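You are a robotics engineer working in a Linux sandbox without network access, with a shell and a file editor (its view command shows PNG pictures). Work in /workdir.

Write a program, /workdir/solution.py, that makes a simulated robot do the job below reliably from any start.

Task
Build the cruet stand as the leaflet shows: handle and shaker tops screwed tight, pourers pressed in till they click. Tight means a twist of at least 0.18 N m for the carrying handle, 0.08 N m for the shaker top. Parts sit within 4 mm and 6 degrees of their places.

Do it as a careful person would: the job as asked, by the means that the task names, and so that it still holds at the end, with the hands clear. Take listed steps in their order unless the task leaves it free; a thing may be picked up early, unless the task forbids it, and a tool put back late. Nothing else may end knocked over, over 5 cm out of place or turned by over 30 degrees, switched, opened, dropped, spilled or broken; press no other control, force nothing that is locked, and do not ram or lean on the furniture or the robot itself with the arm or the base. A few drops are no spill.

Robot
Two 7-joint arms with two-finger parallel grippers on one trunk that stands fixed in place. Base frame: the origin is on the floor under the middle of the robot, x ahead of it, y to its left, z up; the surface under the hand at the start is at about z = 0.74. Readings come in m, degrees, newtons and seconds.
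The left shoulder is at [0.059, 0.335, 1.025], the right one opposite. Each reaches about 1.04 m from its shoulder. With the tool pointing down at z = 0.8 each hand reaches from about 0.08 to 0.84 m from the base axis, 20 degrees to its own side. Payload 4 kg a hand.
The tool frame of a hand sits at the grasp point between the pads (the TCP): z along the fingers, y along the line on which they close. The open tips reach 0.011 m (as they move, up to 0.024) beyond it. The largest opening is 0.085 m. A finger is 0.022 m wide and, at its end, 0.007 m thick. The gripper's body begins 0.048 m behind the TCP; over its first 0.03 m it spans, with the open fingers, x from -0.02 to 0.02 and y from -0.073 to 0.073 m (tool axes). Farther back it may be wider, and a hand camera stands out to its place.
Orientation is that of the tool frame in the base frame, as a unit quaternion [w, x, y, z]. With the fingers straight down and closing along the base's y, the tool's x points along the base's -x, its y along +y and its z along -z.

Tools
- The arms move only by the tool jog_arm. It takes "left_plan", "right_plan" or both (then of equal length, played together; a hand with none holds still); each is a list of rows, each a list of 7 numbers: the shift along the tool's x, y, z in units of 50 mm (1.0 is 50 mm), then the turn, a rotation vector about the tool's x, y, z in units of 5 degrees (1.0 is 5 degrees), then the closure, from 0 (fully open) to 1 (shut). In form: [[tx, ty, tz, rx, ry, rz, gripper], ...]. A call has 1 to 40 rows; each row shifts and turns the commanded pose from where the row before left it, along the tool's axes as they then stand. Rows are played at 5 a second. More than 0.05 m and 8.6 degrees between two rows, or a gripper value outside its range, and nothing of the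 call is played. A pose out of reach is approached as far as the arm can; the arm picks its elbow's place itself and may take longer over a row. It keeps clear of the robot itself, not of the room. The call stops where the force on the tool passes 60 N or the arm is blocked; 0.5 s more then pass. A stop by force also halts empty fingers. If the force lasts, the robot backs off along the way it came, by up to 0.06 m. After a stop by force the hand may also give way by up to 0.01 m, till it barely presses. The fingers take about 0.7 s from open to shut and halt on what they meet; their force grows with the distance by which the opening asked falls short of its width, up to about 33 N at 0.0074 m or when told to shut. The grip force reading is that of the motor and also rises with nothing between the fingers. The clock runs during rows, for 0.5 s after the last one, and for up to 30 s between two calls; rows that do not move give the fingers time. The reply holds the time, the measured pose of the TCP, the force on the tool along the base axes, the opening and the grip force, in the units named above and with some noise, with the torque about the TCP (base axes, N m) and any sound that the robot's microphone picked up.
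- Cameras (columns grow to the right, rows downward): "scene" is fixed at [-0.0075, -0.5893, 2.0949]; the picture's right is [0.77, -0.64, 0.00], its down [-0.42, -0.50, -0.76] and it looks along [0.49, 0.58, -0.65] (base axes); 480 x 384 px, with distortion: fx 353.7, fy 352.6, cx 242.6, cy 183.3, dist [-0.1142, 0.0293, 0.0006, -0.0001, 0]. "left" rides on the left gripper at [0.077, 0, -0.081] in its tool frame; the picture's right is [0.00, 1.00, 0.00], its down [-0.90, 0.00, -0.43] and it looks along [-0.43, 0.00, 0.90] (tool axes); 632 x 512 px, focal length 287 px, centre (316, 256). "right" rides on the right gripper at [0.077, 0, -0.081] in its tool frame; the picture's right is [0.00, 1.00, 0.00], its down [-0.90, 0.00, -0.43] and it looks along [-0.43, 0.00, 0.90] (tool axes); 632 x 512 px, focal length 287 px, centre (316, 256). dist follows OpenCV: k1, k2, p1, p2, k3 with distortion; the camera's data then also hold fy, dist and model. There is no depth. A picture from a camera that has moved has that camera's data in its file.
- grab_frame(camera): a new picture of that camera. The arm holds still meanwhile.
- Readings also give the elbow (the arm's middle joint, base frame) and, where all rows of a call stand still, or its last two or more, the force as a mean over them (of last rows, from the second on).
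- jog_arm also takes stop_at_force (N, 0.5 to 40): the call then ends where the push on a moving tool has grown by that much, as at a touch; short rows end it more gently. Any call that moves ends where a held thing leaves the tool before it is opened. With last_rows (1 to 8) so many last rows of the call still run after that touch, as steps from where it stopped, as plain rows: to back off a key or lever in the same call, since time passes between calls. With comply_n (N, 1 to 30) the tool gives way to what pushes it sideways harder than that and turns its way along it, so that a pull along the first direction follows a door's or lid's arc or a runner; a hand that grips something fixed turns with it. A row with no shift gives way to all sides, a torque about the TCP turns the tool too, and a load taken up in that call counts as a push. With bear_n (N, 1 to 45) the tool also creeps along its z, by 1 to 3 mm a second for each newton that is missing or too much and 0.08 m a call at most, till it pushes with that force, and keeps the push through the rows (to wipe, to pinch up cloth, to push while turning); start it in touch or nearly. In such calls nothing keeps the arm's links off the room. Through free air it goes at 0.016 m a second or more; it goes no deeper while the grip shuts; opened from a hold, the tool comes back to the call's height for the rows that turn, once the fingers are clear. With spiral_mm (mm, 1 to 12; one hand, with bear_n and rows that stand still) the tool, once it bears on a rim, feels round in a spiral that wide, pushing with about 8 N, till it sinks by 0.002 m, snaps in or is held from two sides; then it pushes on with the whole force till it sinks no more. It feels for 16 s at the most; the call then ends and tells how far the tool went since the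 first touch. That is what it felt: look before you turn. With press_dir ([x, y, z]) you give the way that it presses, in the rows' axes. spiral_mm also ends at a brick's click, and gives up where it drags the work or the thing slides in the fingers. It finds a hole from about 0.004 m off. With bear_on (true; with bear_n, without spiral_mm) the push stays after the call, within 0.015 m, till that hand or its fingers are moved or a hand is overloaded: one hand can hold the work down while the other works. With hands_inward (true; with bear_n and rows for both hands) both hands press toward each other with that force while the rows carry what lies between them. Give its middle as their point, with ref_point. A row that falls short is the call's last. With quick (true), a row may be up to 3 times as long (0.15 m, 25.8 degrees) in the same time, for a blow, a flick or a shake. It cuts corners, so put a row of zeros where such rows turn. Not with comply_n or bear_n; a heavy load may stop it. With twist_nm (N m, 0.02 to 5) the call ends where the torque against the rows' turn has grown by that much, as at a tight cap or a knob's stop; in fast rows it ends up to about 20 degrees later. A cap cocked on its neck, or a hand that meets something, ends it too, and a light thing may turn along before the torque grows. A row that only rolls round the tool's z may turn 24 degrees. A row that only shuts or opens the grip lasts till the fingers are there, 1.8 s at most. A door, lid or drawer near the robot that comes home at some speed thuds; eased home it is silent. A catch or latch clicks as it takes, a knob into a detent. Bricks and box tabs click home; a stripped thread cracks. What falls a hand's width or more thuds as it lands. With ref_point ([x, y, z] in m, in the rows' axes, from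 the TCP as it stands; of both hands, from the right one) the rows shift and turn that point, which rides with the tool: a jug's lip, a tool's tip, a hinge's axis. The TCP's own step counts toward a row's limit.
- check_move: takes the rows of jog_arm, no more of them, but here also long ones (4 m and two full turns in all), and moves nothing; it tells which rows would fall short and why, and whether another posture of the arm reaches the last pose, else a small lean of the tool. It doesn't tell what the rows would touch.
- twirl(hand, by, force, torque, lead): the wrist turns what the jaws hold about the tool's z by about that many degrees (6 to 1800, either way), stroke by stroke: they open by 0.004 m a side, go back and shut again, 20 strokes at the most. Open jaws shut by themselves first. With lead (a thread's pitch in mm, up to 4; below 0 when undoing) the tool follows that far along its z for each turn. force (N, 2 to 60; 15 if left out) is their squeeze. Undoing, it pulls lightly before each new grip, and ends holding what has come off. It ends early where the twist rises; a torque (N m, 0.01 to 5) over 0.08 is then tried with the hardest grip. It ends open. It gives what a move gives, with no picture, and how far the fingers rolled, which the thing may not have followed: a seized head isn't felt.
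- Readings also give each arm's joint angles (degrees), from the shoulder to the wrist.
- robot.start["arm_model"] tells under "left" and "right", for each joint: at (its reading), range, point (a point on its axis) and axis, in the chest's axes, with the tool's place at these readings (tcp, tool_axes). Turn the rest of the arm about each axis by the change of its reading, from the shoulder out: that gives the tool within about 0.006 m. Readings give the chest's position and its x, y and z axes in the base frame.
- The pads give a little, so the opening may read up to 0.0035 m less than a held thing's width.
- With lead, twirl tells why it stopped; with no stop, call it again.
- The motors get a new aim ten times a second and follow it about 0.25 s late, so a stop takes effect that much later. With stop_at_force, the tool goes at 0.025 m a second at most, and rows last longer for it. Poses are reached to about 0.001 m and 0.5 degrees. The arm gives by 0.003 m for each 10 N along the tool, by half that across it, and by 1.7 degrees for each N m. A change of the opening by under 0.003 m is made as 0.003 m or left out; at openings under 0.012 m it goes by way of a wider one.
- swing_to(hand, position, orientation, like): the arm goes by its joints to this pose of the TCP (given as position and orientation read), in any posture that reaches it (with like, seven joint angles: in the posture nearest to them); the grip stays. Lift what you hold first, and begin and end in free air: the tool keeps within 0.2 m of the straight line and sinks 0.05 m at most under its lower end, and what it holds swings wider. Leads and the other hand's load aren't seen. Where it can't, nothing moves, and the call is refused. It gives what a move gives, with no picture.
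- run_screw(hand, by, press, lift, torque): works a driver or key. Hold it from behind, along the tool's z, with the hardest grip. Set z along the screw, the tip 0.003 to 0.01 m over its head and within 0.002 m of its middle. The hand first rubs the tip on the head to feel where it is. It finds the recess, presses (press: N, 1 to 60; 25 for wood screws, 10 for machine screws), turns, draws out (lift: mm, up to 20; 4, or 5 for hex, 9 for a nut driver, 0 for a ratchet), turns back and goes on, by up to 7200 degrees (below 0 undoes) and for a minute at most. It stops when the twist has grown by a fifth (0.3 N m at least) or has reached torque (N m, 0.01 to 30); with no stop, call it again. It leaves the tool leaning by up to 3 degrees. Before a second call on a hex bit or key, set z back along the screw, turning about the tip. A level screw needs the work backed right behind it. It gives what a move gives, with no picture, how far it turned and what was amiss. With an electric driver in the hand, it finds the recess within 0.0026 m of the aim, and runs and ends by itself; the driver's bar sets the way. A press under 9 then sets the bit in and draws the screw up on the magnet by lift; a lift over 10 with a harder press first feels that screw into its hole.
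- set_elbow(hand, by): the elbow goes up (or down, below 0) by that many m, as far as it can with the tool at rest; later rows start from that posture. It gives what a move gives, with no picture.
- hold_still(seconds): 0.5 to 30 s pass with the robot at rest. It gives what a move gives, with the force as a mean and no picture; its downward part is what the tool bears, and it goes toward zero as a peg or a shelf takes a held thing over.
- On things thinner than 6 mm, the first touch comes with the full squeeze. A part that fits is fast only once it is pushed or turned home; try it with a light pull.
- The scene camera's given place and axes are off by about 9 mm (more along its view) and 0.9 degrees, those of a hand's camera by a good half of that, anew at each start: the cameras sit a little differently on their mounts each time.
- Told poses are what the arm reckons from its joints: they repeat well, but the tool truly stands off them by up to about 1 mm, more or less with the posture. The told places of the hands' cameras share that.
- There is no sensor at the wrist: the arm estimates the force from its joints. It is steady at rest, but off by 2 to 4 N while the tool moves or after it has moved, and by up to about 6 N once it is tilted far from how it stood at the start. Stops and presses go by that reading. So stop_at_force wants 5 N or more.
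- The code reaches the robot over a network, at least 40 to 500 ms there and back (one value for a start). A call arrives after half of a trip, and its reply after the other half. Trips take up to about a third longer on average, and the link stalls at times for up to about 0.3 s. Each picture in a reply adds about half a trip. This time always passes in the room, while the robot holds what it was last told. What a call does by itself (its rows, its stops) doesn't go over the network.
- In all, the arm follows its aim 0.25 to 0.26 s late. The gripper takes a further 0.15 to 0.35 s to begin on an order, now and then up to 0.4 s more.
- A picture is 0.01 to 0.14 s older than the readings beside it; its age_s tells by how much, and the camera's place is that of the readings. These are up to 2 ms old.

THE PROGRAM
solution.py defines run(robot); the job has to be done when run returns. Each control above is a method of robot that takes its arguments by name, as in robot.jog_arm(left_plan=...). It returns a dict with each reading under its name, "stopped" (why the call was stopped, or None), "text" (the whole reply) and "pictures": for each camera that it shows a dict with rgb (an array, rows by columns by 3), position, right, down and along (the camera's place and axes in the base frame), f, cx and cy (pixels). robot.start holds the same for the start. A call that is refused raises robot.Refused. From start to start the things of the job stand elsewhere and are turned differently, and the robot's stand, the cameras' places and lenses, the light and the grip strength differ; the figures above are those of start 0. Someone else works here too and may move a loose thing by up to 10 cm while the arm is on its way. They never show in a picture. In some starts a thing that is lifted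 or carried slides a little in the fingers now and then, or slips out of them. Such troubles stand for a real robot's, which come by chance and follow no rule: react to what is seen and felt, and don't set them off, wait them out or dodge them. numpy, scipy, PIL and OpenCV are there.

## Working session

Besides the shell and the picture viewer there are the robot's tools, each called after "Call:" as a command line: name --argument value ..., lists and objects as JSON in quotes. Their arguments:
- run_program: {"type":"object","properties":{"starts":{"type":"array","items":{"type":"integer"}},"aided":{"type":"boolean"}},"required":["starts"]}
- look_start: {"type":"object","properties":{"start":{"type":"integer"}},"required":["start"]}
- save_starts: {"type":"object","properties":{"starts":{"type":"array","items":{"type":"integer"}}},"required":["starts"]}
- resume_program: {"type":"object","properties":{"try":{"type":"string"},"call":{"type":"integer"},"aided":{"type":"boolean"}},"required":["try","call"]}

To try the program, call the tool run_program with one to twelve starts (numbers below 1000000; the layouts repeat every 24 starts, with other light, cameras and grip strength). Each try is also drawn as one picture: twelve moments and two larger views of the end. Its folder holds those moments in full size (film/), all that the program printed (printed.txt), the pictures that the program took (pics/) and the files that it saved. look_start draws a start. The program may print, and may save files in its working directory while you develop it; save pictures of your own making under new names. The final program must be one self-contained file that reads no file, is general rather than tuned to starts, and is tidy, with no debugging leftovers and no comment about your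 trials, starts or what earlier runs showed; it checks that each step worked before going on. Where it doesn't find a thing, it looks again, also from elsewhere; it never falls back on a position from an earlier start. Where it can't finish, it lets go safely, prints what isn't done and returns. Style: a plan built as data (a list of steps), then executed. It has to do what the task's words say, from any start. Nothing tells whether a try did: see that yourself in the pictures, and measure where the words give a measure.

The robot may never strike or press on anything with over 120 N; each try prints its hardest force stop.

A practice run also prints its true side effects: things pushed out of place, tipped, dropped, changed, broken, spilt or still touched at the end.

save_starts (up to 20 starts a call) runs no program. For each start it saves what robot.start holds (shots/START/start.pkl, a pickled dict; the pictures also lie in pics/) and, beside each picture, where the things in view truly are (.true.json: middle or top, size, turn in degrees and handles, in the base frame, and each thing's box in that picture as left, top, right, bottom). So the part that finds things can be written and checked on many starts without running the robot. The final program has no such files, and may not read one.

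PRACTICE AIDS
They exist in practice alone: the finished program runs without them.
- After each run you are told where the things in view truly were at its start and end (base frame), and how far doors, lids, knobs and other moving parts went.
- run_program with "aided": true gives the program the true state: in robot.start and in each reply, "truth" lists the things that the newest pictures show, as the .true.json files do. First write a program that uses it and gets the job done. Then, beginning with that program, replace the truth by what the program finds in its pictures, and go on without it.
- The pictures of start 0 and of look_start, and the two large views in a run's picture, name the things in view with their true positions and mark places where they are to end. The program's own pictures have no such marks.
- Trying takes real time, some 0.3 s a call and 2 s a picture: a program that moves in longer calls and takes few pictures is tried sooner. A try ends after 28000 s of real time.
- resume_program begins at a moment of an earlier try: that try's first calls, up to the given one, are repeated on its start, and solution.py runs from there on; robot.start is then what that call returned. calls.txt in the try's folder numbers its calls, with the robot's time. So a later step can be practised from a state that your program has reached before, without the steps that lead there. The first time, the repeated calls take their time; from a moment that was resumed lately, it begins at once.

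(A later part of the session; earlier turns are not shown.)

```bash
cd /workdir && cat src/e_job.py
```

```text
# ---------------------------------------------------------------- the job

@dataclass
class Seat:
    """Where a part belongs in the frame of its host, how far above that it meets the rim, and how
    far above that it rests till it is fastened (mm)."""
    kind: str
    host: str
    place: tuple
    entry: float
    loose: float = 0


SEATS = {
    "rail": Seat("rail", "stand", (0, 0, 44), 24),
    "handle": Seat("handle", "rail", (0, 26, 8), 16, 5),
    "oil cruet": Seat("oil cruet", "rail", (-48, 26, -28), 36),
    "vinegar cruet": Seat("vinegar cruet", "rail", (48, 26, -28), 36),
    "oil pourer": Seat("pourer", "oil cruet", (0, 0, 100), 12, 2),
    "vinegar pourer": Seat("pourer", "vinegar cruet", (0, 0, 100), 12, 2),
    "salt shaker": Seat("salt shaker", "rail", (-52, -33, -28), 36),
    "pepper shaker": Seat("pepper shaker", "rail", (52, -33, -28), 36),
    "salt top": Seat("top", "salt shaker", (0, 0, 60), 6, 3),
    "pepper top": Seat("top", "pepper shaker", (0, 0, 60), 6, 3),
    "toothpick pot": Seat("pot", "rail", (0, -35, -28), 36),
}
STOCK = list(CUES) + ["top", "pourer"]
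WHOLE_TABLE = NEAR_CORNER, (0.96, 0.55)
BACK_OF_TABLE = (0.6, -0.5), (1.1, 0.5)
# The left hand's poses for a survey (x, y, z, yaw, lean); the right hand mirrors them.
SURVEY = [(0.45, 0.28, 1.03, 12, 0), (0.66, 0.30, 1.02, 12, 8), (0.60, 0.08, 1.02, 10, 5), (0.62, 0.16, 1.0, 90, 0),
          (0.66, 0.38, 1.0, 90, 0), (0.48, 0.12, 1.0, 180, 0), (0.58, 0.06, 1.0, 270, 0), (0.64, 0.28, 1.0, 270, 0)]
SECOND_SURVEY = [(0.70, 0.42, 0.98, 30, 20), (0.68, 0.18, 0.98, 30, 15), (0.42, 0.36, 0.98, 120, -15),
                 (0.60, 0.32, 0.98, 150, -15), (0.56, 0.12, 0.98, 200, -15), (0.40, 0.14, 1.0, 230, -15)]
CONFIRMED = 0.7
OVERHEAD = TABLE + 0.19
TRIES = 5


def backed(tool):
    return tool.shifted(-BACK * tool.z)


def grip_from_above(kind):
    return next(grip for grip in grips(kind) if grip.lean == 0)


class Job:
    def __init__(self, robot):
        self.robot, self.room, self.placed, self.lost = robot, Room(), {}, []
        self.arms = [Arm(robot, "left"), Arm(robot, "right")]

    # -------- getting about

    def check_hold(self, arm):
        if arm.held and arm.width < arm.grip.width / 2:
            self.lost.append(arm.held)
            arm.held = None
            raise Trouble("it slipped out of the fingers")

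    def check_arrival(self, arm, pose, stopped):
        self.check_hold(arm)
        distance, degrees = arm.pose.gap(pose)
        if distance > 0.008 or degrees > 4:
            raise Trouble(f"the {arm.side} arm falls short: {stopped}")

    def go(self, arm, pose, stride=0.04):
        distance, degrees = arm.pose.gap(pose)
        if distance > 1.5 * MM or degrees > 1:
            self.check_arrival(arm, pose, arm.move(pose, stride))

    def travel(self, arm, goal):
        for other in self.arms:
            if other is not arm and goal is not arm.rest and other.pose.gap(other.rest)[0] > 0.02:
                self.travel(other, other.rest)
        legs = self.room.route(arm, arm.pose, goal, arm.balls(), arm.held, TABLE if arm.held else OVERHEAD)
        if legs is None:
            raise Trouble(f"the {arm.side} arm finds no clear way")
        for i, pose in enumerate(legs):
            if i == 1:
                self.check_arrival(arm, pose, arm.swing(pose))
            else:
                self.go(arm, pose, 0.03 if arm.held else 0.045)

    # -------- looking

    def sweep(self, poses):
        views = []
        for arm in self.arms:
            for x, y, z, yaw, lean in poses:
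                self.travel(arm, Pose(np.array([x, arm.sign * y, z]), pointing(arm.sign * yaw, lean)))
                views.append(arm.look())
        return views

    def look_round(self, point, count=5):
        """Pictures of a point from well above, from directions as unlike as the arm can reach."""
        arm = min(self.arms, key=lambda arm: length(point - arm.shoulder))
        R = np.array([pointing(yaw, lean) for lean in (-22, 0, 20) for yaw in SPINS[::2]])
        tools = Pose(point - R @ (CAMERA + 0.3 * GAZE), R)
        tools = tools[(arm.slack(tools) > 3) & (self.room.gaps(tools, arm.balls(), None).min(1) > 0.025)]
        chosen, gazes, views = [0], tools.R @ GAZE, []
        for _ in range(min(count, len(gazes)) - 1):
            chosen.append(length(gazes[:, None] - gazes[chosen]).min(1).argmax())
        for i in sorted(chosen[:len(gazes)], key=lambda i: arm.joints(tools[i])[6]):
            self.travel(arm, tools[i])
            views.append(arm.look())
        return views

    def beside(self, arm, hover, away):
        """A pose for a second picture, farther off than the hover and to one side of it."""
        poses = hover.shifted(0.04 * away + np.outer([0.05, -0.05, 0], hover.R[:, 1]))
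        costs = self.room.crowding(poses, arm.balls(), arm.held, FAR) + [0, 0, 0.5] + 9 * (arm.slack(poses) < 0)
        return poses[costs.argmin()]

    def search(self, kind, others, near=None, lenience=0):
        """Finds a thing anew: round where it was, else anywhere on the table."""
        found, views = None, []
        if near is not None:
            views = self.look_round(np.r_[near[:2], TABLE + 0.03])
            found = views and find(kind, (near[:2] - 0.17, near[:2] + 0.17), views, others, lenience)
        for poses in (SURVEY, SECOND_SURVEY):
            if not found:
                views += self.sweep(poses)
                found = find(kind, WHOLE_TABLE, views, others, lenience)
        found = found or find(kind, WHOLE_TABLE, views, others, lenience + 0.2)
        if not found:
            raise Trouble(f"the {kind} is not to be seen")
        return found

    def find_lost(self):
        """Finds what has fallen or been moved; the stand is found with all that sits in it."""
        for thing in list(self.lost):
            built, lenience = [], 0
            if thing in self.placed.values():
                built, lenience = list(self.placed.values()), 0.4
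            sought = built[:2][-1] if built else thing
            others = self.room.without(*self.lost, *built)
            self.adopt(sought, self.search(sought.kind, others, sought.middle, lenience).pose)
            self.lost.remove(thing)

    def confirm(self, thing, views):
        """Fits a thing that should be where it was last seen; tells whether it is."""
        others = self.room.without(thing)
        mark, fit = refit(thing, views, others, leeway_of(thing))
        if thing.lies:
            rest = refit(at_rest(thing, others), views, others, (8, 8, 0.3, 0.1, 0.3, 6), frame(UP, thing.pose.z))
            fit = rest[1] if rest[0] > mark - 0.22 else fit
            mark = max(mark, rest[0])
        if mark > CONFIRMED:
            self.adopt(thing, fit.pose)
        return mark > CONFIRMED

    def adopt(self, thing, pose):
        """Gives a thing its new pose; the stand takes along what sits in it."""
        if isinstance(thing.shape, Lathe):
            thing.pose = Pose(pose.p, frame(pose.z, thing.pose.R[:, 0]))
            return
        change = pose @ thing.pose.inverse()
        for part in self.placed.values() if thing in self.placed.values() else [thing]:
            part.pose = change @ part.pose

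    def see_in_hand(self, arm, view):
        """Measures how the held thing sits between the fingers, where it may have slid or swung."""
        thing, others, axes = arm.held, self.room.without(arm.held), arm.pose.R
        roll = 2 if isinstance(thing.shape, Slab) else 0.3
        mark, fit = judge(thing, [view], others, (0.6, 0.3, 0.6, 0.3, 0.6, roll), axes)
        slid = jiggle(thing, [view], (5, 0.3, 6, 0.3, 7, roll), axes)
        slid_mark, slid = judge(slid, [view], others, (8, 0.3, 8, 0.3, 10, roll), axes, thing)
        self.adopt(thing, (slid if slid_mark > mark + 0.2 else fit).pose)
        arm.in_hand = arm.pose.inverse() @ thing.pose

    # -------- taking and putting

    def home_in(self, thing, make_plan):
        """Plans, brings the hand over the thing, and checks there that the plan still fits."""
        for _ in range(5):
            self.find_lost()
            way = make_plan()
            if way is None:
                self.lost.append(thing)
                raise Trouble(f"no way to get at the {thing.kind}")
            arm, thing.pose = way.arm, way.start
            hover = backed(way.start @ way.grip.hold)
            self.travel(arm, self.beside(arm, hover, -hover.z))
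            arm.open(way.grip.opening)
            views = [arm.look()]
            self.travel(arm, hover)
            if not self.confirm(thing, views + [arm.look()]):
                self.lost.append(thing)
                continue
            distance, degrees = thing.pose.gap(way.start)
            if distance < 0.008 and degrees < 8 and rate(self.room, arm, thing, way.grip, stack([thing.pose]), LIFT) < np.inf:
                return way
        raise Trouble(f"the {thing.kind} is never where it was seen")

    def reach(self, arm, tool):
        self.go(arm, backed(tool))
        arm.settle(backed(tool))
        if arm.feel(tool, 0.005, 8) > 2.5 * MM:
            raise Trouble("something is in the fingers' way")
        arm.settle(tool)

    def grasp(self, arm, grip):
        arm.shut()
        if abs(arm.width + MM - grip.width) > 4.5 * MM:
            raise Trouble("the fingers did not close on it")

    def let_go(self, arm, opening):
        arm.open(opening)
        self.go(arm, backed(arm.pose), stride=0.012)

    def roll(self, thing, way):
        arm, tool = way.arm, thing.pose @ way.grip.hold
        along = way.end.p - way.start.p
        self.reach(arm, tool.shifted(2 * MM * UP))
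        arm.move(tool.shifted(-MM * UP), 0.002)
        arm.move(arm.pose.shifted(2 * along), 0.002, bear_n=6)
        arm.move(arm.pose.shifted(0.008 * UP), 0.002)
        self.go(arm, backed(arm.pose))
        thing.pose = thing.pose.shifted(along)

    def seat_pose(self, name, loose=False):
        seat = SEATS[name]
        host = self.placed[seat.host].pose
        return Pose(host @ ((seat.place + loose * seat.loose * UP) * MM), host.R if seat.kind == "rail" else np.eye(3))

    def transfer(self, thing, name=None):
        """Brings the thing one stage nearer to the named seat, or else onto the free table.
        Tells whether it has arrived."""
        def make_plan():
            goals = table_goals(self.room, self.arms, thing)
            if name:
                entry = (SEATS[name].entry - SEATS[name].loose) * MM
                goals.insert(0, Goal([self.seat_pose(name, loose=True)], [0], entry, 20, name))
            way = plan_transfer(self.room, self.arms, thing, goals)
            if thing.lies and (way is None or way.grip.opening - way.grip.width < 7 * MM):
                return plan_roll(self.room, self.arms, thing) or way
            return way

        way = self.home_in(thing, make_plan)
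        if way.goal is None:
            self.roll(thing, way)
            return False
        arm, tool = way.arm, thing.pose @ way.grip.hold
        self.reach(arm, tool)
        self.grasp(arm, way.grip)
        arm.hold(thing, way.grip)
        self.go(arm, tool.shifted(LIFT * UP), stride=0.01)
        self.put(way)
        return way.goal.seat == name

    def put(self, way):
        """Carries the held thing to the way's end, lowers it by touch and lets go."""
        arm, goal = way.arm, way.goal
        for _ in range(3):
            tool = self.aim(way)
            above = tool.shifted((goal.entry + 0.008) * UP)
            self.go(arm, above, stride=0.012)
            arm.settle(above)
            arm.feel(tool.shifted(-6 * MM * UP), 0.002, 6)
            short = np.clip(goal.entry / 2, 2 * MM, 8 * MM)
            if goal.seat and arm.pose.p[2] - tool.p[2] > short:
                arm.stay(2, bear_n=10, spiral_mm=4, press_dir=plain(-UP @ arm.pose.R))
            self.check_hold(arm)
            if not goal.seat or arm.pose.p[2] - tool.p[2] < short:
                self.let_go(arm, way.grip.opening)
                return
            self.go(arm, Pose(np.r_[arm.pose.p[:2], above.p[2]], tool.R), stride=0.006)
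        raise Trouble("it does not go in")

    def aim(self, way):
        """Hovers over the way's end; tells from the pictures where the tool has to go."""
        arm, goal, end, views = way.arm, way.goal, way.end, []
        hover = (end @ arm.in_hand.inverse()).shifted((goal.entry + HOVER) * UP)
        for pose in [self.beside(arm, hover, UP), hover] if goal.seat else [hover]:
            self.travel(arm, pose)
            views.append(arm.look())
        self.see_in_hand(arm, views[-1])
        if goal.seat:
            host = self.placed[SEATS[goal.seat].host]
            if not self.confirm(host, views):
                self.lost.append(host)
                raise Trouble("the stand is not where it was")
            seat = self.seat_pose(goal.seat, loose=True)
            end = seat if isinstance(arm.held.shape, Slab) else Pose(seat.p, end.R)
        return end @ arm.in_hand.inverse()

    def loose(self, kind):
        """A thing of this kind that is not built in yet."""
        self.find_lost()
        spare = [thing for thing in self.room.without(*self.placed.values()) if thing.kind == kind]
        if not spare:
            spare = [self.search(kind, self.room.things)]
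            self.room.things += spare
        return min(spare, key=lambda thing: thing.lies)

    def bring(self, thing, name=None):
        if not any(self.transfer(thing, name) for _ in range(8)):
            raise Trouble(f"the {thing.kind} does not get any nearer")

    def uncover(self, thing):
        """Puts aside what leans or lies on the thing."""
        for other in self.room.without(thing, *self.placed.values()):
            below = other.pose @ other.shape.around - np.multiply.outer([[0.008], [0.016], [0.024]], UP)
            if isinstance(other.shape, Lathe) and thing.distance(below).min() < -3 * MM:
                self.bring(other)

    def sits(self, thing, seat, views):
        """Whether the pictures show the thing in its seat."""
        others, seated = self.room.without(thing), Thing(thing.kind, seat)
        leeway = (3, 3, 5, 2, 2, 2)
        mark, fit = max((judge(trial, views, others, leeway, anchor=seated) for trial in
                         (seated, jiggle(seated, views, leeway))), key=lambda found: found[0])
        return mark > CONFIRMED and length(fit.middle - seated.middle) < 5 * MM and angle(fit.pose.z, UP) < 6

    def hover_over(self, thing, grip):
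        """Brings a hand over a part in the stand, straight above it, at the roomiest angle."""
        def make_plan():
            poses = thing.pose.spun(SPINS)
            ways = [Transfer(cost + length(arm.pose.p - thing.middle), arm, grip, poses[i], None, None)
                    for arm in self.arms for i, cost in enumerate(rate(self.room, arm, thing, grip, poses, LIFT))
                    if cost < np.inf]
            return min(ways, key=lambda way: way.cost, default=None)
        return self.home_in(thing, make_plan).arm

    # -------- the steps

    def survey(self, _):
        for arm in self.arms[::-1]:
            arm.swing(arm.rest)
        views = self.sweep(SURVEY)
        for arm, own in zip(self.arms, (views[:len(SURVEY)], views[len(SURVEY):])):
            arm.camera = calibrate(own)
            for view in own:
                view.adopt(arm.camera)
        self.room.things, missing = [], list(STOCK)
        for more in ([], SECOND_SURVEY):
            views += self.sweep(more) if missing else []
            for kind in list(missing):
                if thing := find(kind, BACK_OF_TABLE if kind == "leaflet" else WHOLE_TABLE, views, self.room.things):
                    self.room.things.append(thing)
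                    missing.remove(kind)
        if {"red board", "white board", "leaflet", "stand"} & set(missing):
            raise Trouble("not to be seen: " + ", ".join(missing))
        across = np.concatenate([(thing.pose @ thing.shape.around)[:, 1] for thing in self.room.things])
        self.room.sides = across.min() - 0.06, across.max() + 0.06

    def draw_near(self, name):
        stand = self.loose(name)
        self.uncover(stand)
        self.bring(stand)
        stand.pose = Pose(np.r_[stand.pose.p[:2], TABLE], frame(UP, stand.pose.R[:, 0]))
        if not self.confirm(stand, self.look_round(stand.middle, 3)):
            self.lost.append(stand)
            raise Trouble("the stand is not where it was put")
        self.placed[name] = stand

    def set_in(self, name):
        thing = self.loose(SEATS[name].kind)
        self.uncover(thing)
        self.bring(thing, name)
        arm = min(self.arms, key=lambda arm: length(arm.pose.p - thing.middle))
        thing.pose, views = self.seat_pose(name, loose=True), [arm.look()]
        self.travel(arm, self.beside(arm, arm.pose, UP))
        views.append(arm.look())
        if not (self.sits(thing, thing.pose, views) or self.sits(thing, thing.pose, self.look_round(thing.middle))):
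            self.lost.append(thing)
            raise Trouble("it does not sit in its place")
        self.placed[name] = thing

    def screw_handle(self, name):
        handle, grip = self.placed[name], grip_from_above("handle")
        arm = self.hover_over(handle, grip)
        self.reach(arm, handle.pose @ grip.hold)
        for _ in range(3):
            stopped = arm.note(self.robot.twirl(hand=arm.side, by=1800, force=30, torque=0.28, lead=1.25))
            if stopped:
                break
        self.let_go(arm, grip.opening)
        handle.pose = self.seat_pose(name)

    def press_pourer(self, name):
        pourer = self.placed[name]
        grip = Grip(Pose((0.030 + fingertip(0.008)) * UP, DOWN), 0.008, 0.02, 0, 0)
        arm = self.hover_over(pourer, grip)
        self.reach(arm, pourer.pose @ grip.hold)
        arm.open(0.009)
        arm.move((pourer.pose @ grip.hold).shifted(-0.04 * UP), 0.002, stop_at_force=40)
        arm.move(pourer.pose @ grip.hold, 0.004)
        self.let_go(arm, grip.opening)
        pourer.pose = self.seat_pose(name)

    def screw_top(self, name):
        top, grip = self.placed[name], grip_from_above("top")
        seat, spins = self.seat_pose(name), np.arange(0, 360, 5.0)
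        runs = []
        for arm in self.arms:
            tools = seat.spun(spins) @ grip.hold
            free = (arm.slack(tools) > 0) & (self.room.gaps(tools, grip.balls, top).min(1) > 2 * MM)
            runs += [(np.argmin(np.r_[np.roll(free, -i)[:30], False]), arm.slack(tools[i]), i, arm) for i in range(len(spins))]
        count, _, first, arm = max(runs, key=lambda run: run[:2])
        stroke = 5.0 * (count - 1)
        start = Pose(top.pose.p, seat.spun(spins[first] + stroke).R)
        self.home_in(top, lambda: Transfer(0, arm, grip, Pose(top.pose.p, start.R), None, None))
        tool = top.pose @ grip.hold
        self.reach(arm, tool)
        for _ in range(int(np.ceil(900 / stroke))):
            self.grasp(arm, grip)
            arm.stay(3, bear_n=16)
            arm.move(arm.pose.spun(stroke), sweep=12, bear_n=16)
            arm.open(grip.opening)
            tool = Pose(np.r_[tool.p[:2], max(tool.p[2] - 2.5 * MM * stroke / 360, (seat @ grip.hold).p[2])], tool.R)
            arm.move(Pose(tool.p, arm.pose.R))
            arm.move(tool, sweep=20)
        self.let_go(arm, grip.opening)
        top.pose = seat

    def stand_back(self, _):
        for arm in self.arms:
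            self.travel(arm, arm.rest)

    # -------- when a step goes wrong

    def set_down(self, arm):
        """Puts what the hand holds on the free table."""
        thing = arm.held
        self.go(arm, arm.pose.shifted(max(0, TABLE + 0.06 - thing.pose.p[2]) * UP), stride=0.01)
        way = plan_put(self.room, thing, [(0, arm, arm.grip, thing.pose)], table_goals(self.room, self.arms, thing))
        if way is None:
            raise Trouble(f"no place to put the {thing.kind} down")
        self.put(way)

    def free_hand(self, arm):
        """Empties the hand and draws it back. What can't be carried off is lowered where it is."""
        if arm.held:
            with suppress(Trouble, self.robot.Refused):
                self.set_down(arm)
                return
        if arm.held:
            self.lost.append(arm.held)
            arm.feel(arm.pose.shifted((TABLE - arm.pose.p[2]) * UP), 0.004, 6)
        if arm.closure == 1 and arm.width > 2 * MM:
            arm.open(arm.width + 0.01)
        if arm.pose.p[2] < OVERHEAD + 0.03:
            arm.move(backed(arm.pose), 0.012)

    def perform(self, action, name):
        """Tries a step till it works; tells whether it did."""
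        for _ in range(TRIES):
            try:
                action(self, name)
                return True
            except (Trouble, self.robot.Refused) as trouble:
                print(f"{name}: {trouble}")
            for arm in self.arms:
                with suppress(Trouble, self.robot.Refused):
                    self.free_hand(arm)
        return False


PLAN = [
    (Job.survey, "table"),
    (Job.draw_near, "stand"),
    (Job.set_in, "rail"),
    (Job.set_in, "handle"),
    (Job.screw_handle, "handle"),
    (Job.set_in, "oil cruet"),
    (Job.set_in, "vinegar cruet"),
    (Job.set_in, "oil pourer"),
    (Job.press_pourer, "oil pourer"),
    (Job.set_in, "vinegar pourer"),
    (Job.press_pourer, "vinegar pourer"),
    (Job.set_in, "salt shaker"),
    (Job.set_in, "pepper shaker"),
    (Job.set_in, "salt top"),
    (Job.screw_top, "salt top"),
    (Job.set_in, "pepper top"),
    (Job.screw_top, "pepper top"),
    (Job.set_in, "toothpick pot"),
]


def run(robot):
    job, left = Job(robot), list(PLAN)
    while left and job.perform(*left[0]):
        left.pop(0)
    job.perform(Job.stand_back, "arms")
    undone = [f"{action.__name__.replace('_', ' ')} ({name})" for action, name in left]
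    print("Not done: " + ", ".join(undone) if undone else "The cruet stand is built.")
```

```bash
cd /workdir && cat src/c_arms.py src/d_plan.py
```

```text
# ---------------------------------------------------------------- arms

DOWN = np.diag([-1.0, 1, -1])
WIDEST = 0.085
CAMERA, GAZE = np.array([0.077, 0, -0.082]), np.array([-0.43, 0, 0.903])
UPPER_ARM, FOREARM, WRIST = 0.421, 0.314, 0.309
JOINT_RANGES = np.array([(-85, 85), (-30, 110), (-90, 90), (18, 138), (-150, 150), (15, 112), (-168, 168)])


def pointing(yaw, lean=0):
    """The tool's axes: straight down, then leaned so that its camera's side sinks, then turned."""
    return turn(UP, yaw) @ turn(Y, -lean) @ DOWN


def fingertip(width):
    """How far the fingers reach beyond the TCP."""
    return np.sqrt(0.0575**2 - (width / 2 - 0.0057)**2) - 0.033


def hand_boxes(width):
    """Boxes (low and high corner, tool frame) round the fingers, the palm, and the rest."""
    inner, tip = width / 2 / MM, fingertip(width) / MM
    finger = np.array([[(-11, inner, tip - 38), (11, inner + 7, tip)],
                       [(-11, inner + 6, tip - 38), (11, inner + 14, tip - 5)],
                       [(-20, inner, tip - 68), (20, inner + 32, tip - 40)]])
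    body = [[(-21, -76, -100), (21, 76, -48)], [(-40, -44, -140), (40, 44, -80)],
            [(38, -19, -122), (100, 19, -82)], [(-58, -22, -124), (-30, 22, -84)],
            [(-48, -48, -175), (83, 48, -132)], [(-48, -48, -355), (48, 48, -175)]]
    return np.vstack([finger, np.sort(finger * [1, -1, 1], 1), body]) * MM


def corners(box):
    return np.array(list(product(*box.T)))


@cache
def hand_balls(millimetres):
    """Balls (centre and radius, tool frame) that fill the hand at this opening."""
    balls = []
    for box in hand_boxes(millimetres * MM):
        radius = (box[1] - box[0]).min() / 2
        counts = 1 + np.ceil((box[1] - box[0] - 2 * radius) / (1.2 * radius) - 1e-6).astype(int)
        rows = [np.linspace(low + radius, high - radius, count) for low, high, count in zip(*box, counts)]
        rim = [corner + (other - corner) * t for corner, other in combinations(corners(box), 2) for t in (0, 0.5, 1)
               if np.count_nonzero(other - corner) == 1 and min(corner[2], other[2]) > -0.18]
        balls += [(*centre, radius) for centre in product(*rows)] + [(*point, 0) for point in rim]
    return np.unique(np.round(balls, 5), axis=0)


def plain(values):
    return np.asarray(values, float).tolist()


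class Arm:
    """One arm, with its latest readings and what it holds."""

    def __init__(self, robot, side):
        self.robot, self.side, self.sign = robot, side, 1 if side == "left" else -1
        self.shoulder = np.add(robot.start["chest position"], robot.start["arm_model"][side]["point"][1])
        self.rest = Pose(np.array([0.35, 0.45 * self.sign, 1.05]), pointing(30 + 90 * self.sign))
        self.camera, self.closure = Camera(), 0.0
        self.held, self.grip, self.in_hand = None, None, None
        self.note(robot.start)

    def note(self, reply):
        w, x, y, z = reply[self.side + "_orientation"]
        self.pose = Pose(np.array(reply[self.side + "_position"]), Rotation.from_quat([x, y, z, w]).as_matrix())
        self.width, self.reply = reply[self.side + "_grip_width"], reply
        if self.held:
            self.held.pose = self.pose @ self.in_hand
        return reply["stopped"]

    def joints(self, tools):
        """The joint angles for these poses of the tool, with the elbow up."""
        reach = tools.p - WRIST * tools.z - self.shoulder
        across, span = unit(np.cross(UP, reach)), length(reach)
        elbow, rise = np.degrees(np.arccos(np.clip([
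            (span**2 - UPPER_ARM**2 - FOREARM**2) / (2 * UPPER_ARM * FOREARM),
            (span**2 + UPPER_ARM**2 - FOREARM**2) / (2 * UPPER_ARM * span)], -1, 1)))
        shoulder = angle(UP, reach) - rise
        forearm = turn(across, shoulder + elbow) @ UP
        hinge = unit(np.cross(forearm, tools.z))
        return np.stack([self.sign * twist(across, Y, UP), shoulder, 0 * span, elbow,
                         self.sign * twist(across, hinge, forearm), angle(forearm, tools.z),
                         self.sign * twist(hinge, -tools.R[..., 1], tools.z)], -1)

    def arc(self, first, last):
        """The poses that the tool passes when the joints turn evenly from one pose to the other."""
        ends = self.joints(first), self.joints(last)
        joints, poses = np.linspace(*ends, 3 + int(np.max(abs(ends[1] - ends[0]) / [2, 2, 2, 2, 3, 3, 6]))), Pose(self.shoulder)
        for i, link in enumerate((0, UPPER_ARM, 0, FOREARM, 0, WRIST, 0)):
            axis = Y if i % 2 else self.sign * (UP if i else -UP)
            poses = poses @ Pose(np.zeros(3), turn(axis, joints[:, i])) @ Pose(link * UP)
        return poses.spun(180)

    def slack(self, tools):
        """How many degrees the joints have left in these poses; below zero they are out of reach."""
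        joints = self.joints(tools)
        slack = np.minimum(joints - JOINT_RANGES[:, 0], JOINT_RANGES[:, 1] - joints).min(-1)
        return np.minimum(slack, ((tools.p - WRIST * tools.z)[..., 0] - 0.25) / (3 * MM))

    def balls(self):
        """Balls that fill the hand and cover what it holds."""
        balls = hand_balls(round(self.width / MM))
        if not self.held:
            return balls
        points = self.held.shape.around
        points = self.in_hand @ points[::1 + len(points) // 150]
        return np.vstack([balls, np.c_[points, np.zeros(len(points))]])

    def jog(self, rows, **options):
        return self.note(self.robot.jog_arm(**{self.side + "_plan": plain(rows)}, **options))

    def move(self, goal, stride=0.04, sweep=8, **options):
        """Goes straight to the goal; returns why it stopped early, or None."""
        poses = line(self.pose, goal, stride, sweep)
        for first in range(0, len(poses.p), 40):
            rows, here = [], self.pose
            for pose in poses[first:first + 40]:
                step, here = here.inverse() @ pose, pose
                rows.append([*step.p / 0.05, *Rotation.from_matrix(step.R).as_rotvec(degrees=True) / 5, self.closure])
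            if stopped := self.jog(rows, **options):
                return stopped
        return None

    def settle(self, goal):
        """Takes out what is left between the tool and a goal close by."""
        for _ in range(2):
            distance, degrees = self.pose.gap(goal)
            if distance > 0.3 * MM or degrees > 0.25:
                self.move(goal, 0.01)

    def feel(self, goal, stride, force):
        """Goes towards the goal till it touches something; returns how far it stays off."""
        left = length(goal.p - self.pose.p)
        while self.move(goal, stride, 2, stop_at_force=force):
            before, left = left, length(goal.p - self.pose.p)
            if before - left < 1.5 * MM:
                break
        return length(goal.p - self.pose.p)

    def swing(self, goal):
        x, y, z, w = Rotation.from_matrix(goal.R).as_quat()
        return self.note(self.robot.swing_to(hand=self.side, position=plain(goal.p), orientation=plain([w, x, y, z]),
                                             like=plain(self.joints(goal))))

    def stay(self, rows=1, **options):
        return self.jog([[0] * 6 + [self.closure]] * rows, **options)

    def open(self, width):
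        self.held, self.closure = None, max(0.0, 1 - width / WIDEST)
        self.stay()

    def shut(self):
        self.closure = 1.0
        self.stay()

    def hold(self, thing, grip):
        self.held, self.grip, self.in_hand = thing, grip, grip.hold.inverse()
        thing.pose = self.pose @ self.in_hand

    def look(self):
        picture = self.robot.grab_frame(camera=self.side)["pictures"][self.side]
        return View(picture, self.camera, [self.pose @ corners(box) for box in hand_boxes(self.width)[:7]])


# ---------------------------------------------------------------- free room

FAR = 0.03


class Room:
    """The things on the table. To either side of them anything may stand, up to 0.15 m high; the
    table between them and the robot is free."""

    def __init__(self):
        self.things, self.sides = [], (-1.0, 1.0)

    def without(self, *things):
        return [thing for thing in self.things if thing not in things]

    def gaps(self, poses, balls, ignored):
        """For each pose, the gaps (FAR at most) from balls in its frame to the table and to each thing."""
        centres = poses @ balls[:, :3]
        radii = np.broadcast_to(balls[:, 3], centres.shape[:2])
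        x, y, height = np.moveaxis(centres - TABLE * UP, -1, 0)
        within = np.minimum(y - self.sides[0], self.sides[1] - y) + np.maximum(0.58 - x, 0)
        gaps = [(np.minimum(height, np.maximum(within, height - 0.15)) - radii).min(1)]
        for thing in self.without(ignored):
            offsets, gap = centres - thing.middle, np.full(radii.shape, FAR)
            near = np.einsum("ijk,ijk->ij", offsets, offsets) < (thing.shape.reach + FAR + radii)**2
            gap[near] = thing.distance(centres[near]) - radii[near]
            gaps.append(gap.min(1))
        return np.minimum(gaps, FAR).T

    def crowding(self, poses, balls, ignored, roomy=0.01):
        """A cost for each pose, which grows as gaps shrink and is infinite where one closes."""
        gaps = self.gaps(poses, balls, ignored)
        return np.where(gaps.min(1) < 0.8 * MM, np.inf, (np.maximum(1 - gaps / roomy, 0)**2).sum(1))

    def route(self, arm, start, goal, balls, ignored, lowest=TABLE):
        """A clear way, or None: the goal alone where a short straight move will do, else the
        poses to go straight up to, to swing across to, and to go straight down to."""
        ends = stack([start, goal])
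        tight = np.minimum(self.gaps(ends, balls, ignored).min(1), 0.012) - 3 * MM
        least = min(arm.slack(ends).min(), 0) - 3

        def clear(path, margin):
            return (arm.slack(path).min() > least and abs(np.diff(arm.joints(path), axis=0)).max() < 30
                    and self.gaps(path, balls, ignored).min() > margin)

        def straight(first, last):
            return stack([first, line(first, last, 0.015, 5)])

        def above(end, margin, height, pull):
            for lower, upright in product((0, 0.06, 0.12), (0, 1)):
                shift = max(height - lower - end.p[2], 0) * UP + pull * unit((arm.shoulder - end.p) * [1, 1, 0])
                pose = end.turned(upright * np.cross(end.z, -UP), end.p).shifted(shift)
                if clear(straight(end, pose), margin):
                    return pose
            return None

        distance, degrees = start.gap(goal)
        if distance < 0.08 and degrees < 30 and clear(straight(start, goal), tight.min()):
            return [goal]
        for rise, pull in product((0, 0.02, 0.04, 0.07, 0.1, 0.14, 0.2), (0, 0.05, 0.12)):
            first, last = (above(ends[i], tight[i], max(*ends.p[:, 2], lowest) + rise, pull) for i in (0, 1))
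            if first and last and clear(arm.arc(first, last), 0.02):
                return [first, last, goal]
        return None


# ---------------------------------------------------------------- grips

LEANS = (0, 10, 20, 30, 45, 60, 75, 90, 105, 120, 135, 150)
SPINS = np.arange(0, 360, 15.0)
BACK, LIFT, HOVER, ROLL = 0.06, 0.025, 0.035, 0.03

# Where the pads bear: station on the axis, width there, how far the tips reach past it (mm);
# the least and the most that the fingers lean from the axis; and a cost.
CRUET_GRIPS = [(101, 21.4, 9, 0, 45, 0), (45, 46, 12, 45, 135, 0), (13, 46, 10, 90, 135, 0.3)]
SHAKER_GRIPS = [(48, 33, 7, 0, 30, 0), (36, 33, 8, 45, 120, 0)]
GRIPS = {
    "stand": [(35, 25, 10, 0, 30, 0)],
    "rail": [(4, 48, 2.5, 0, 0, 0), (5, 48, 2, 10, 10, 2)],
    "oil cruet": CRUET_GRIPS,
    "vinegar cruet": CRUET_GRIPS,
    "salt shaker": SHAKER_GRIPS,
    "pepper shaker": SHAKER_GRIPS,
    "pot": [(47, 28, 6, 0, 30, 0), (36, 28, 6, 45, 120, 0)],
    "handle": [(114, 30, 11, 0, 30, 0), (60, 10, 5, 45, 120, 0), (42, 10, 5, 45, 120, 0.2),
               (78, 10, 5, 45, 120, 0.2), (114, 30, 6, 45, 120, 0.5), (11, 25, 5, 75, 105, 0.8)],
    "pourer": [(18, 21, 4, 0, 10, 0), (20, 21, 2.5, 20, 30, 0.3), (19, 21, 4, 60, 120, 0)],
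    "top": [(8, 30, 5, 0, 0, 0), (10, 30, 4, 10, 20, 0.4), (12, 30, 4, 45, 120, 1), (5, 30, 4, 150, 180, 1)],
}


@dataclass(eq=False)
class Grip:
    """The tool's pose in a thing's frame, and what goes with it."""
    hold: Pose
    width: float
    opening: float
    lean: float
    cost: float

    @cached_property
    def balls(self):
        fingers = hand_balls(round(self.width / MM))
        return np.vstack([hand_balls(round(self.opening / MM)), fingers[fingers[:, 2] > 0.005]])


@cache
def grips(kind):
    shape, ways = SHAPES[kind], []
    flat = isinstance(shape, Slab)
    yaws = {"stand": SPINS, "rail": (90, 270)}.get(kind, [0])
    for station, width, depth, least, most, cost in GRIPS[kind]:
        leans = {side * lean for lean in LEANS for side in (-1, 1) if least <= lean <= most}
        ways += [((0, 26 * flat, station), pointing(yaw, lean), width, depth, abs(lean), cost)
                 for lean in sorted(leans) for yaw in yaws]
    found = []
    for point, R, width, depth, lean, cost in ways:
        hold = Pose(np.array(point) * MM - R[:, 2] * (fingertip(width * MM) - depth * MM), R)
        for play, risk in ((20, 0),) if kind == "rail" else ((10, 0), (5, 0.8)):
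            grip = Grip(hold, width * MM, (width + play) * MM, lean, cost + risk)
            balls = hand_balls(round(grip.opening / MM))
            if (shape.distance(hold @ balls[:, :3]) - balls[:, 3]).min() > 1.5 * MM:
                found.append(grip)
    return found


def spins_of(kind, poses):
    """A turned part may be taken and set down at any angle about its axis."""
    return stack([pose.spun(SPINS if isinstance(SHAPES[kind], Lathe) else SPINS[:1]) for pose in poses])


@dataclass
class Goal:
    """Poses that a thing may be brought to, with a cost for each. It meets their rim when it is
    entry above them, and the grip may lean so far from its axis."""
    poses: list
    costs: list
    entry: float = 0
    lean: float = 180
    seat: str = None


@dataclass
class Transfer:
    cost: float
    arm: Arm
    grip: Grip
    start: Pose
    end: Pose
    goal: Goal


def rate(room, arm, thing, grip, poses, rise):
    """What it costs to have this grip on the thing at each of these poses, to come to it along
    the fingers, and to raise it."""
    tools = poses @ grip.hold
    costs, lean = np.full(len(tools.p), np.inf), angle(tools.z, -UP)
    roll = abs(90 - angle(tools.R[..., 1], UP))
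    able = np.flatnonzero((lean < 92) & (roll < 35))
    if not len(able):
        return costs
    stages = [tools[able].shifted(by) for by in (0, -BACK * tools.z[able], rise * UP)]
    slack = np.min([arm.slack(stage) for stage in stages], 0)
    able, slack = able[slack > 0], slack[slack > 0]
    if not len(able):
        return costs
    tools, poses = tools[able], poses[able]
    lever = np.sum(np.cross((poses @ thing.shape.middle[None])[:, 0] - tools.p, UP) * tools.R[..., 1], 1)
    costs[able] = (0.5 * (lean[able] / 60)**2 + 0.5 * (roll[able] / 20)**2 + 0.5 * np.exp(-slack / 12)
                   + grip.lean / 60 * (grip.lean < 40) + 0.4 * (arm.sign * tools.p[:, 1] < -0.12)
                   + (lever / (0.02 if thing.kind == "stand" else 0.05))**2
                   + room.crowding(tools, grip.balls, thing))
    able, tools = able[np.isfinite(costs[able])], tools[np.isfinite(costs[able])]
    if len(able):
        costs[able] += 0.3 * (room.crowding(tools.shifted(-0.6 * BACK * tools.z), grip.balls, thing)
                              + room.crowding(tools.shifted(LIFT * UP), grip.balls, thing))
    return costs


def plan_transfer(room, arms, thing, goals):
    """The cheapest way to bring the thing to one of the goals with one grip, or None."""
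    starts, picks = spins_of(thing.kind, [thing.pose]), []
    for arm, grip in product(arms, grips(thing.kind)):
        costs = rate(room, arm, thing, grip, starts, LIFT) + grip.cost + length(thing.middle - arm.shoulder)
        if np.isfinite(costs.min()):
            picks.append((costs.min(), arm, grip, starts[costs.argmin()]))
    return plan_put(room, thing, picks, goals)


def plan_put(room, thing, picks, goals):
    """The cheapest way to a goal from one of the picks: (cost, arm, grip, the thing's pose)."""
    found = []
    for goal in goals:
        ends = spins_of(thing.kind, goal.poses)
        extras = np.repeat(goal.costs, len(ends.p) // len(goal.poses))
        for cost, arm, grip, start in sorted(picks, key=lambda pick: pick[0]):
            if grip.lean > goal.lean or cost + extras.min() > min([way.cost for way in found], default=np.inf):
                continue
            costs = cost + extras + rate(room, arm, thing, grip, ends, goal.entry + HOVER)
            costs += angle(ends.R @ grip.hold.R[:, 0], start.R @ grip.hold.R[:, 0]) / 900
            points = grip.hold.inverse() @ thing.shape.around[::20]
            balls = np.vstack([grip.balls, np.c_[points, np.zeros(len(points))]])
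            for i in np.argsort(costs)[:3]:
                if costs[i] < min([way.cost for way in found], default=np.inf) and room.route(
                        arm, (start @ grip.hold).shifted(LIFT * UP),
                        (ends[i] @ grip.hold).shifted((goal.entry + HOVER) * UP), balls, thing):
                    found.append(Transfer(costs[i], arm, grip, start, ends[i], goal))
    return min(found, key=lambda way: way.cost, default=None)


def plan_roll(room, arms, thing):
    """A way to roll a lying thing clear of what hems it in, under the shut fingertips, or None."""
    shape, ways = thing.shape, []
    start = Pose(thing.pose.p, frame(thing.pose.z, UP))
    top = shape.belly + shape.r.max() * X
    points = np.c_[shape.around[::5], np.zeros(len(shape.around[::5]))]
    for arm, side, facing, lean in product(arms, (-1, 1), (-1, 1), (-30, -15, 0, 15, 30)):
        R, along = frame(turn(Y, lean) @ -X, facing * Y), side * start.R[:, 1]
        face = top - side * 8 * MM * Y + 7 * MM * abs(R[0, 1]) * X
        grip = Grip(Pose(face - R[:, 2] * fingertip(0), R), 0, 0, 90, 0)
        gain = -np.diff(room.gaps(start.shifted(np.outer([0, ROLL / 2], along)), points, thing).sum(1))[0] / 0.003
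        cost = gain + rate(room, arm, thing, grip, start.shifted(np.outer([0, ROLL], along)), LIFT).sum()
        if gain < 0 and cost < np.inf:
            ways.append(Transfer(cost, arm, grip, start, start.shifted(ROLL / 2 * along), None))
    return min(ways, key=lambda way: way.cost, default=None)


def free_spots(room, thing, poses, costs, **details):
    """A goal from those of the poses that have room round them."""
    points = thing.shape.around[::7]
    gaps = room.gaps(stack(poses), np.c_[points, np.zeros(len(points))], thing)[:, 1:].min(1)
    costs = np.where(gaps > 0.012, costs + 2 * (1 - gaps / FAR), np.inf)
    return Goal([pose for pose, cost in zip(poses, costs) if cost < np.inf], costs[costs < np.inf], **details)


def table_goals(room, arms, thing):
    """Places on the free table in front of the robot: to stand the thing up, or to lay it so
    that the next grip can."""
    if thing.kind == "stand":
        spots = np.array(list(product((0.42, 0.38, 0.34), (0, -0.05, 0.05), [TABLE])))
        goals = [free_spots(room, thing, [Pose(p, turn(UP, 180)) for p in spots], 8 * length(spots - spots[0]))]
    elif thing.kind == "rail":
        spots = np.array(list(product((0.4, 0.34), (-0.3, -0.22, 0.22, 0.3), [TABLE])))
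        goals = [free_spots(room, thing, [Pose(p, turn(UP, 180)) for p in spots], np.full(len(spots), 20))]
    else:
        spots = np.array(list(product((0.42, 0.35), (-0.32, -0.24, 0.24, 0.32), [TABLE])))
        costs = 3 + length(abs(spots) - [0.42, 0.24, TABLE]) + 2 * (length(spots - thing.middle) < 0.07)
        lying = [Pose(p + thing.shape.r.max() * UP + np.sign(p[1]) * Y * thing.shape.height / 2,
                      frame(-np.sign(p[1]) * Y, UP)) for p in spots]
        grip = next(grip for grip in grips(thing.kind) if grip.lean == 60)
        later = [min(rate(room, arm, thing, grip, pose.spun(SPINS[::12]), LIFT).min() for arm in arms) for pose in lying]
        goals = [free_spots(room, thing, [Pose(p) for p in spots], costs, lean=65),
                 free_spots(room, thing, lying, costs + 2 + later)]
    return [goal for goal in goals if goal.poses]
```

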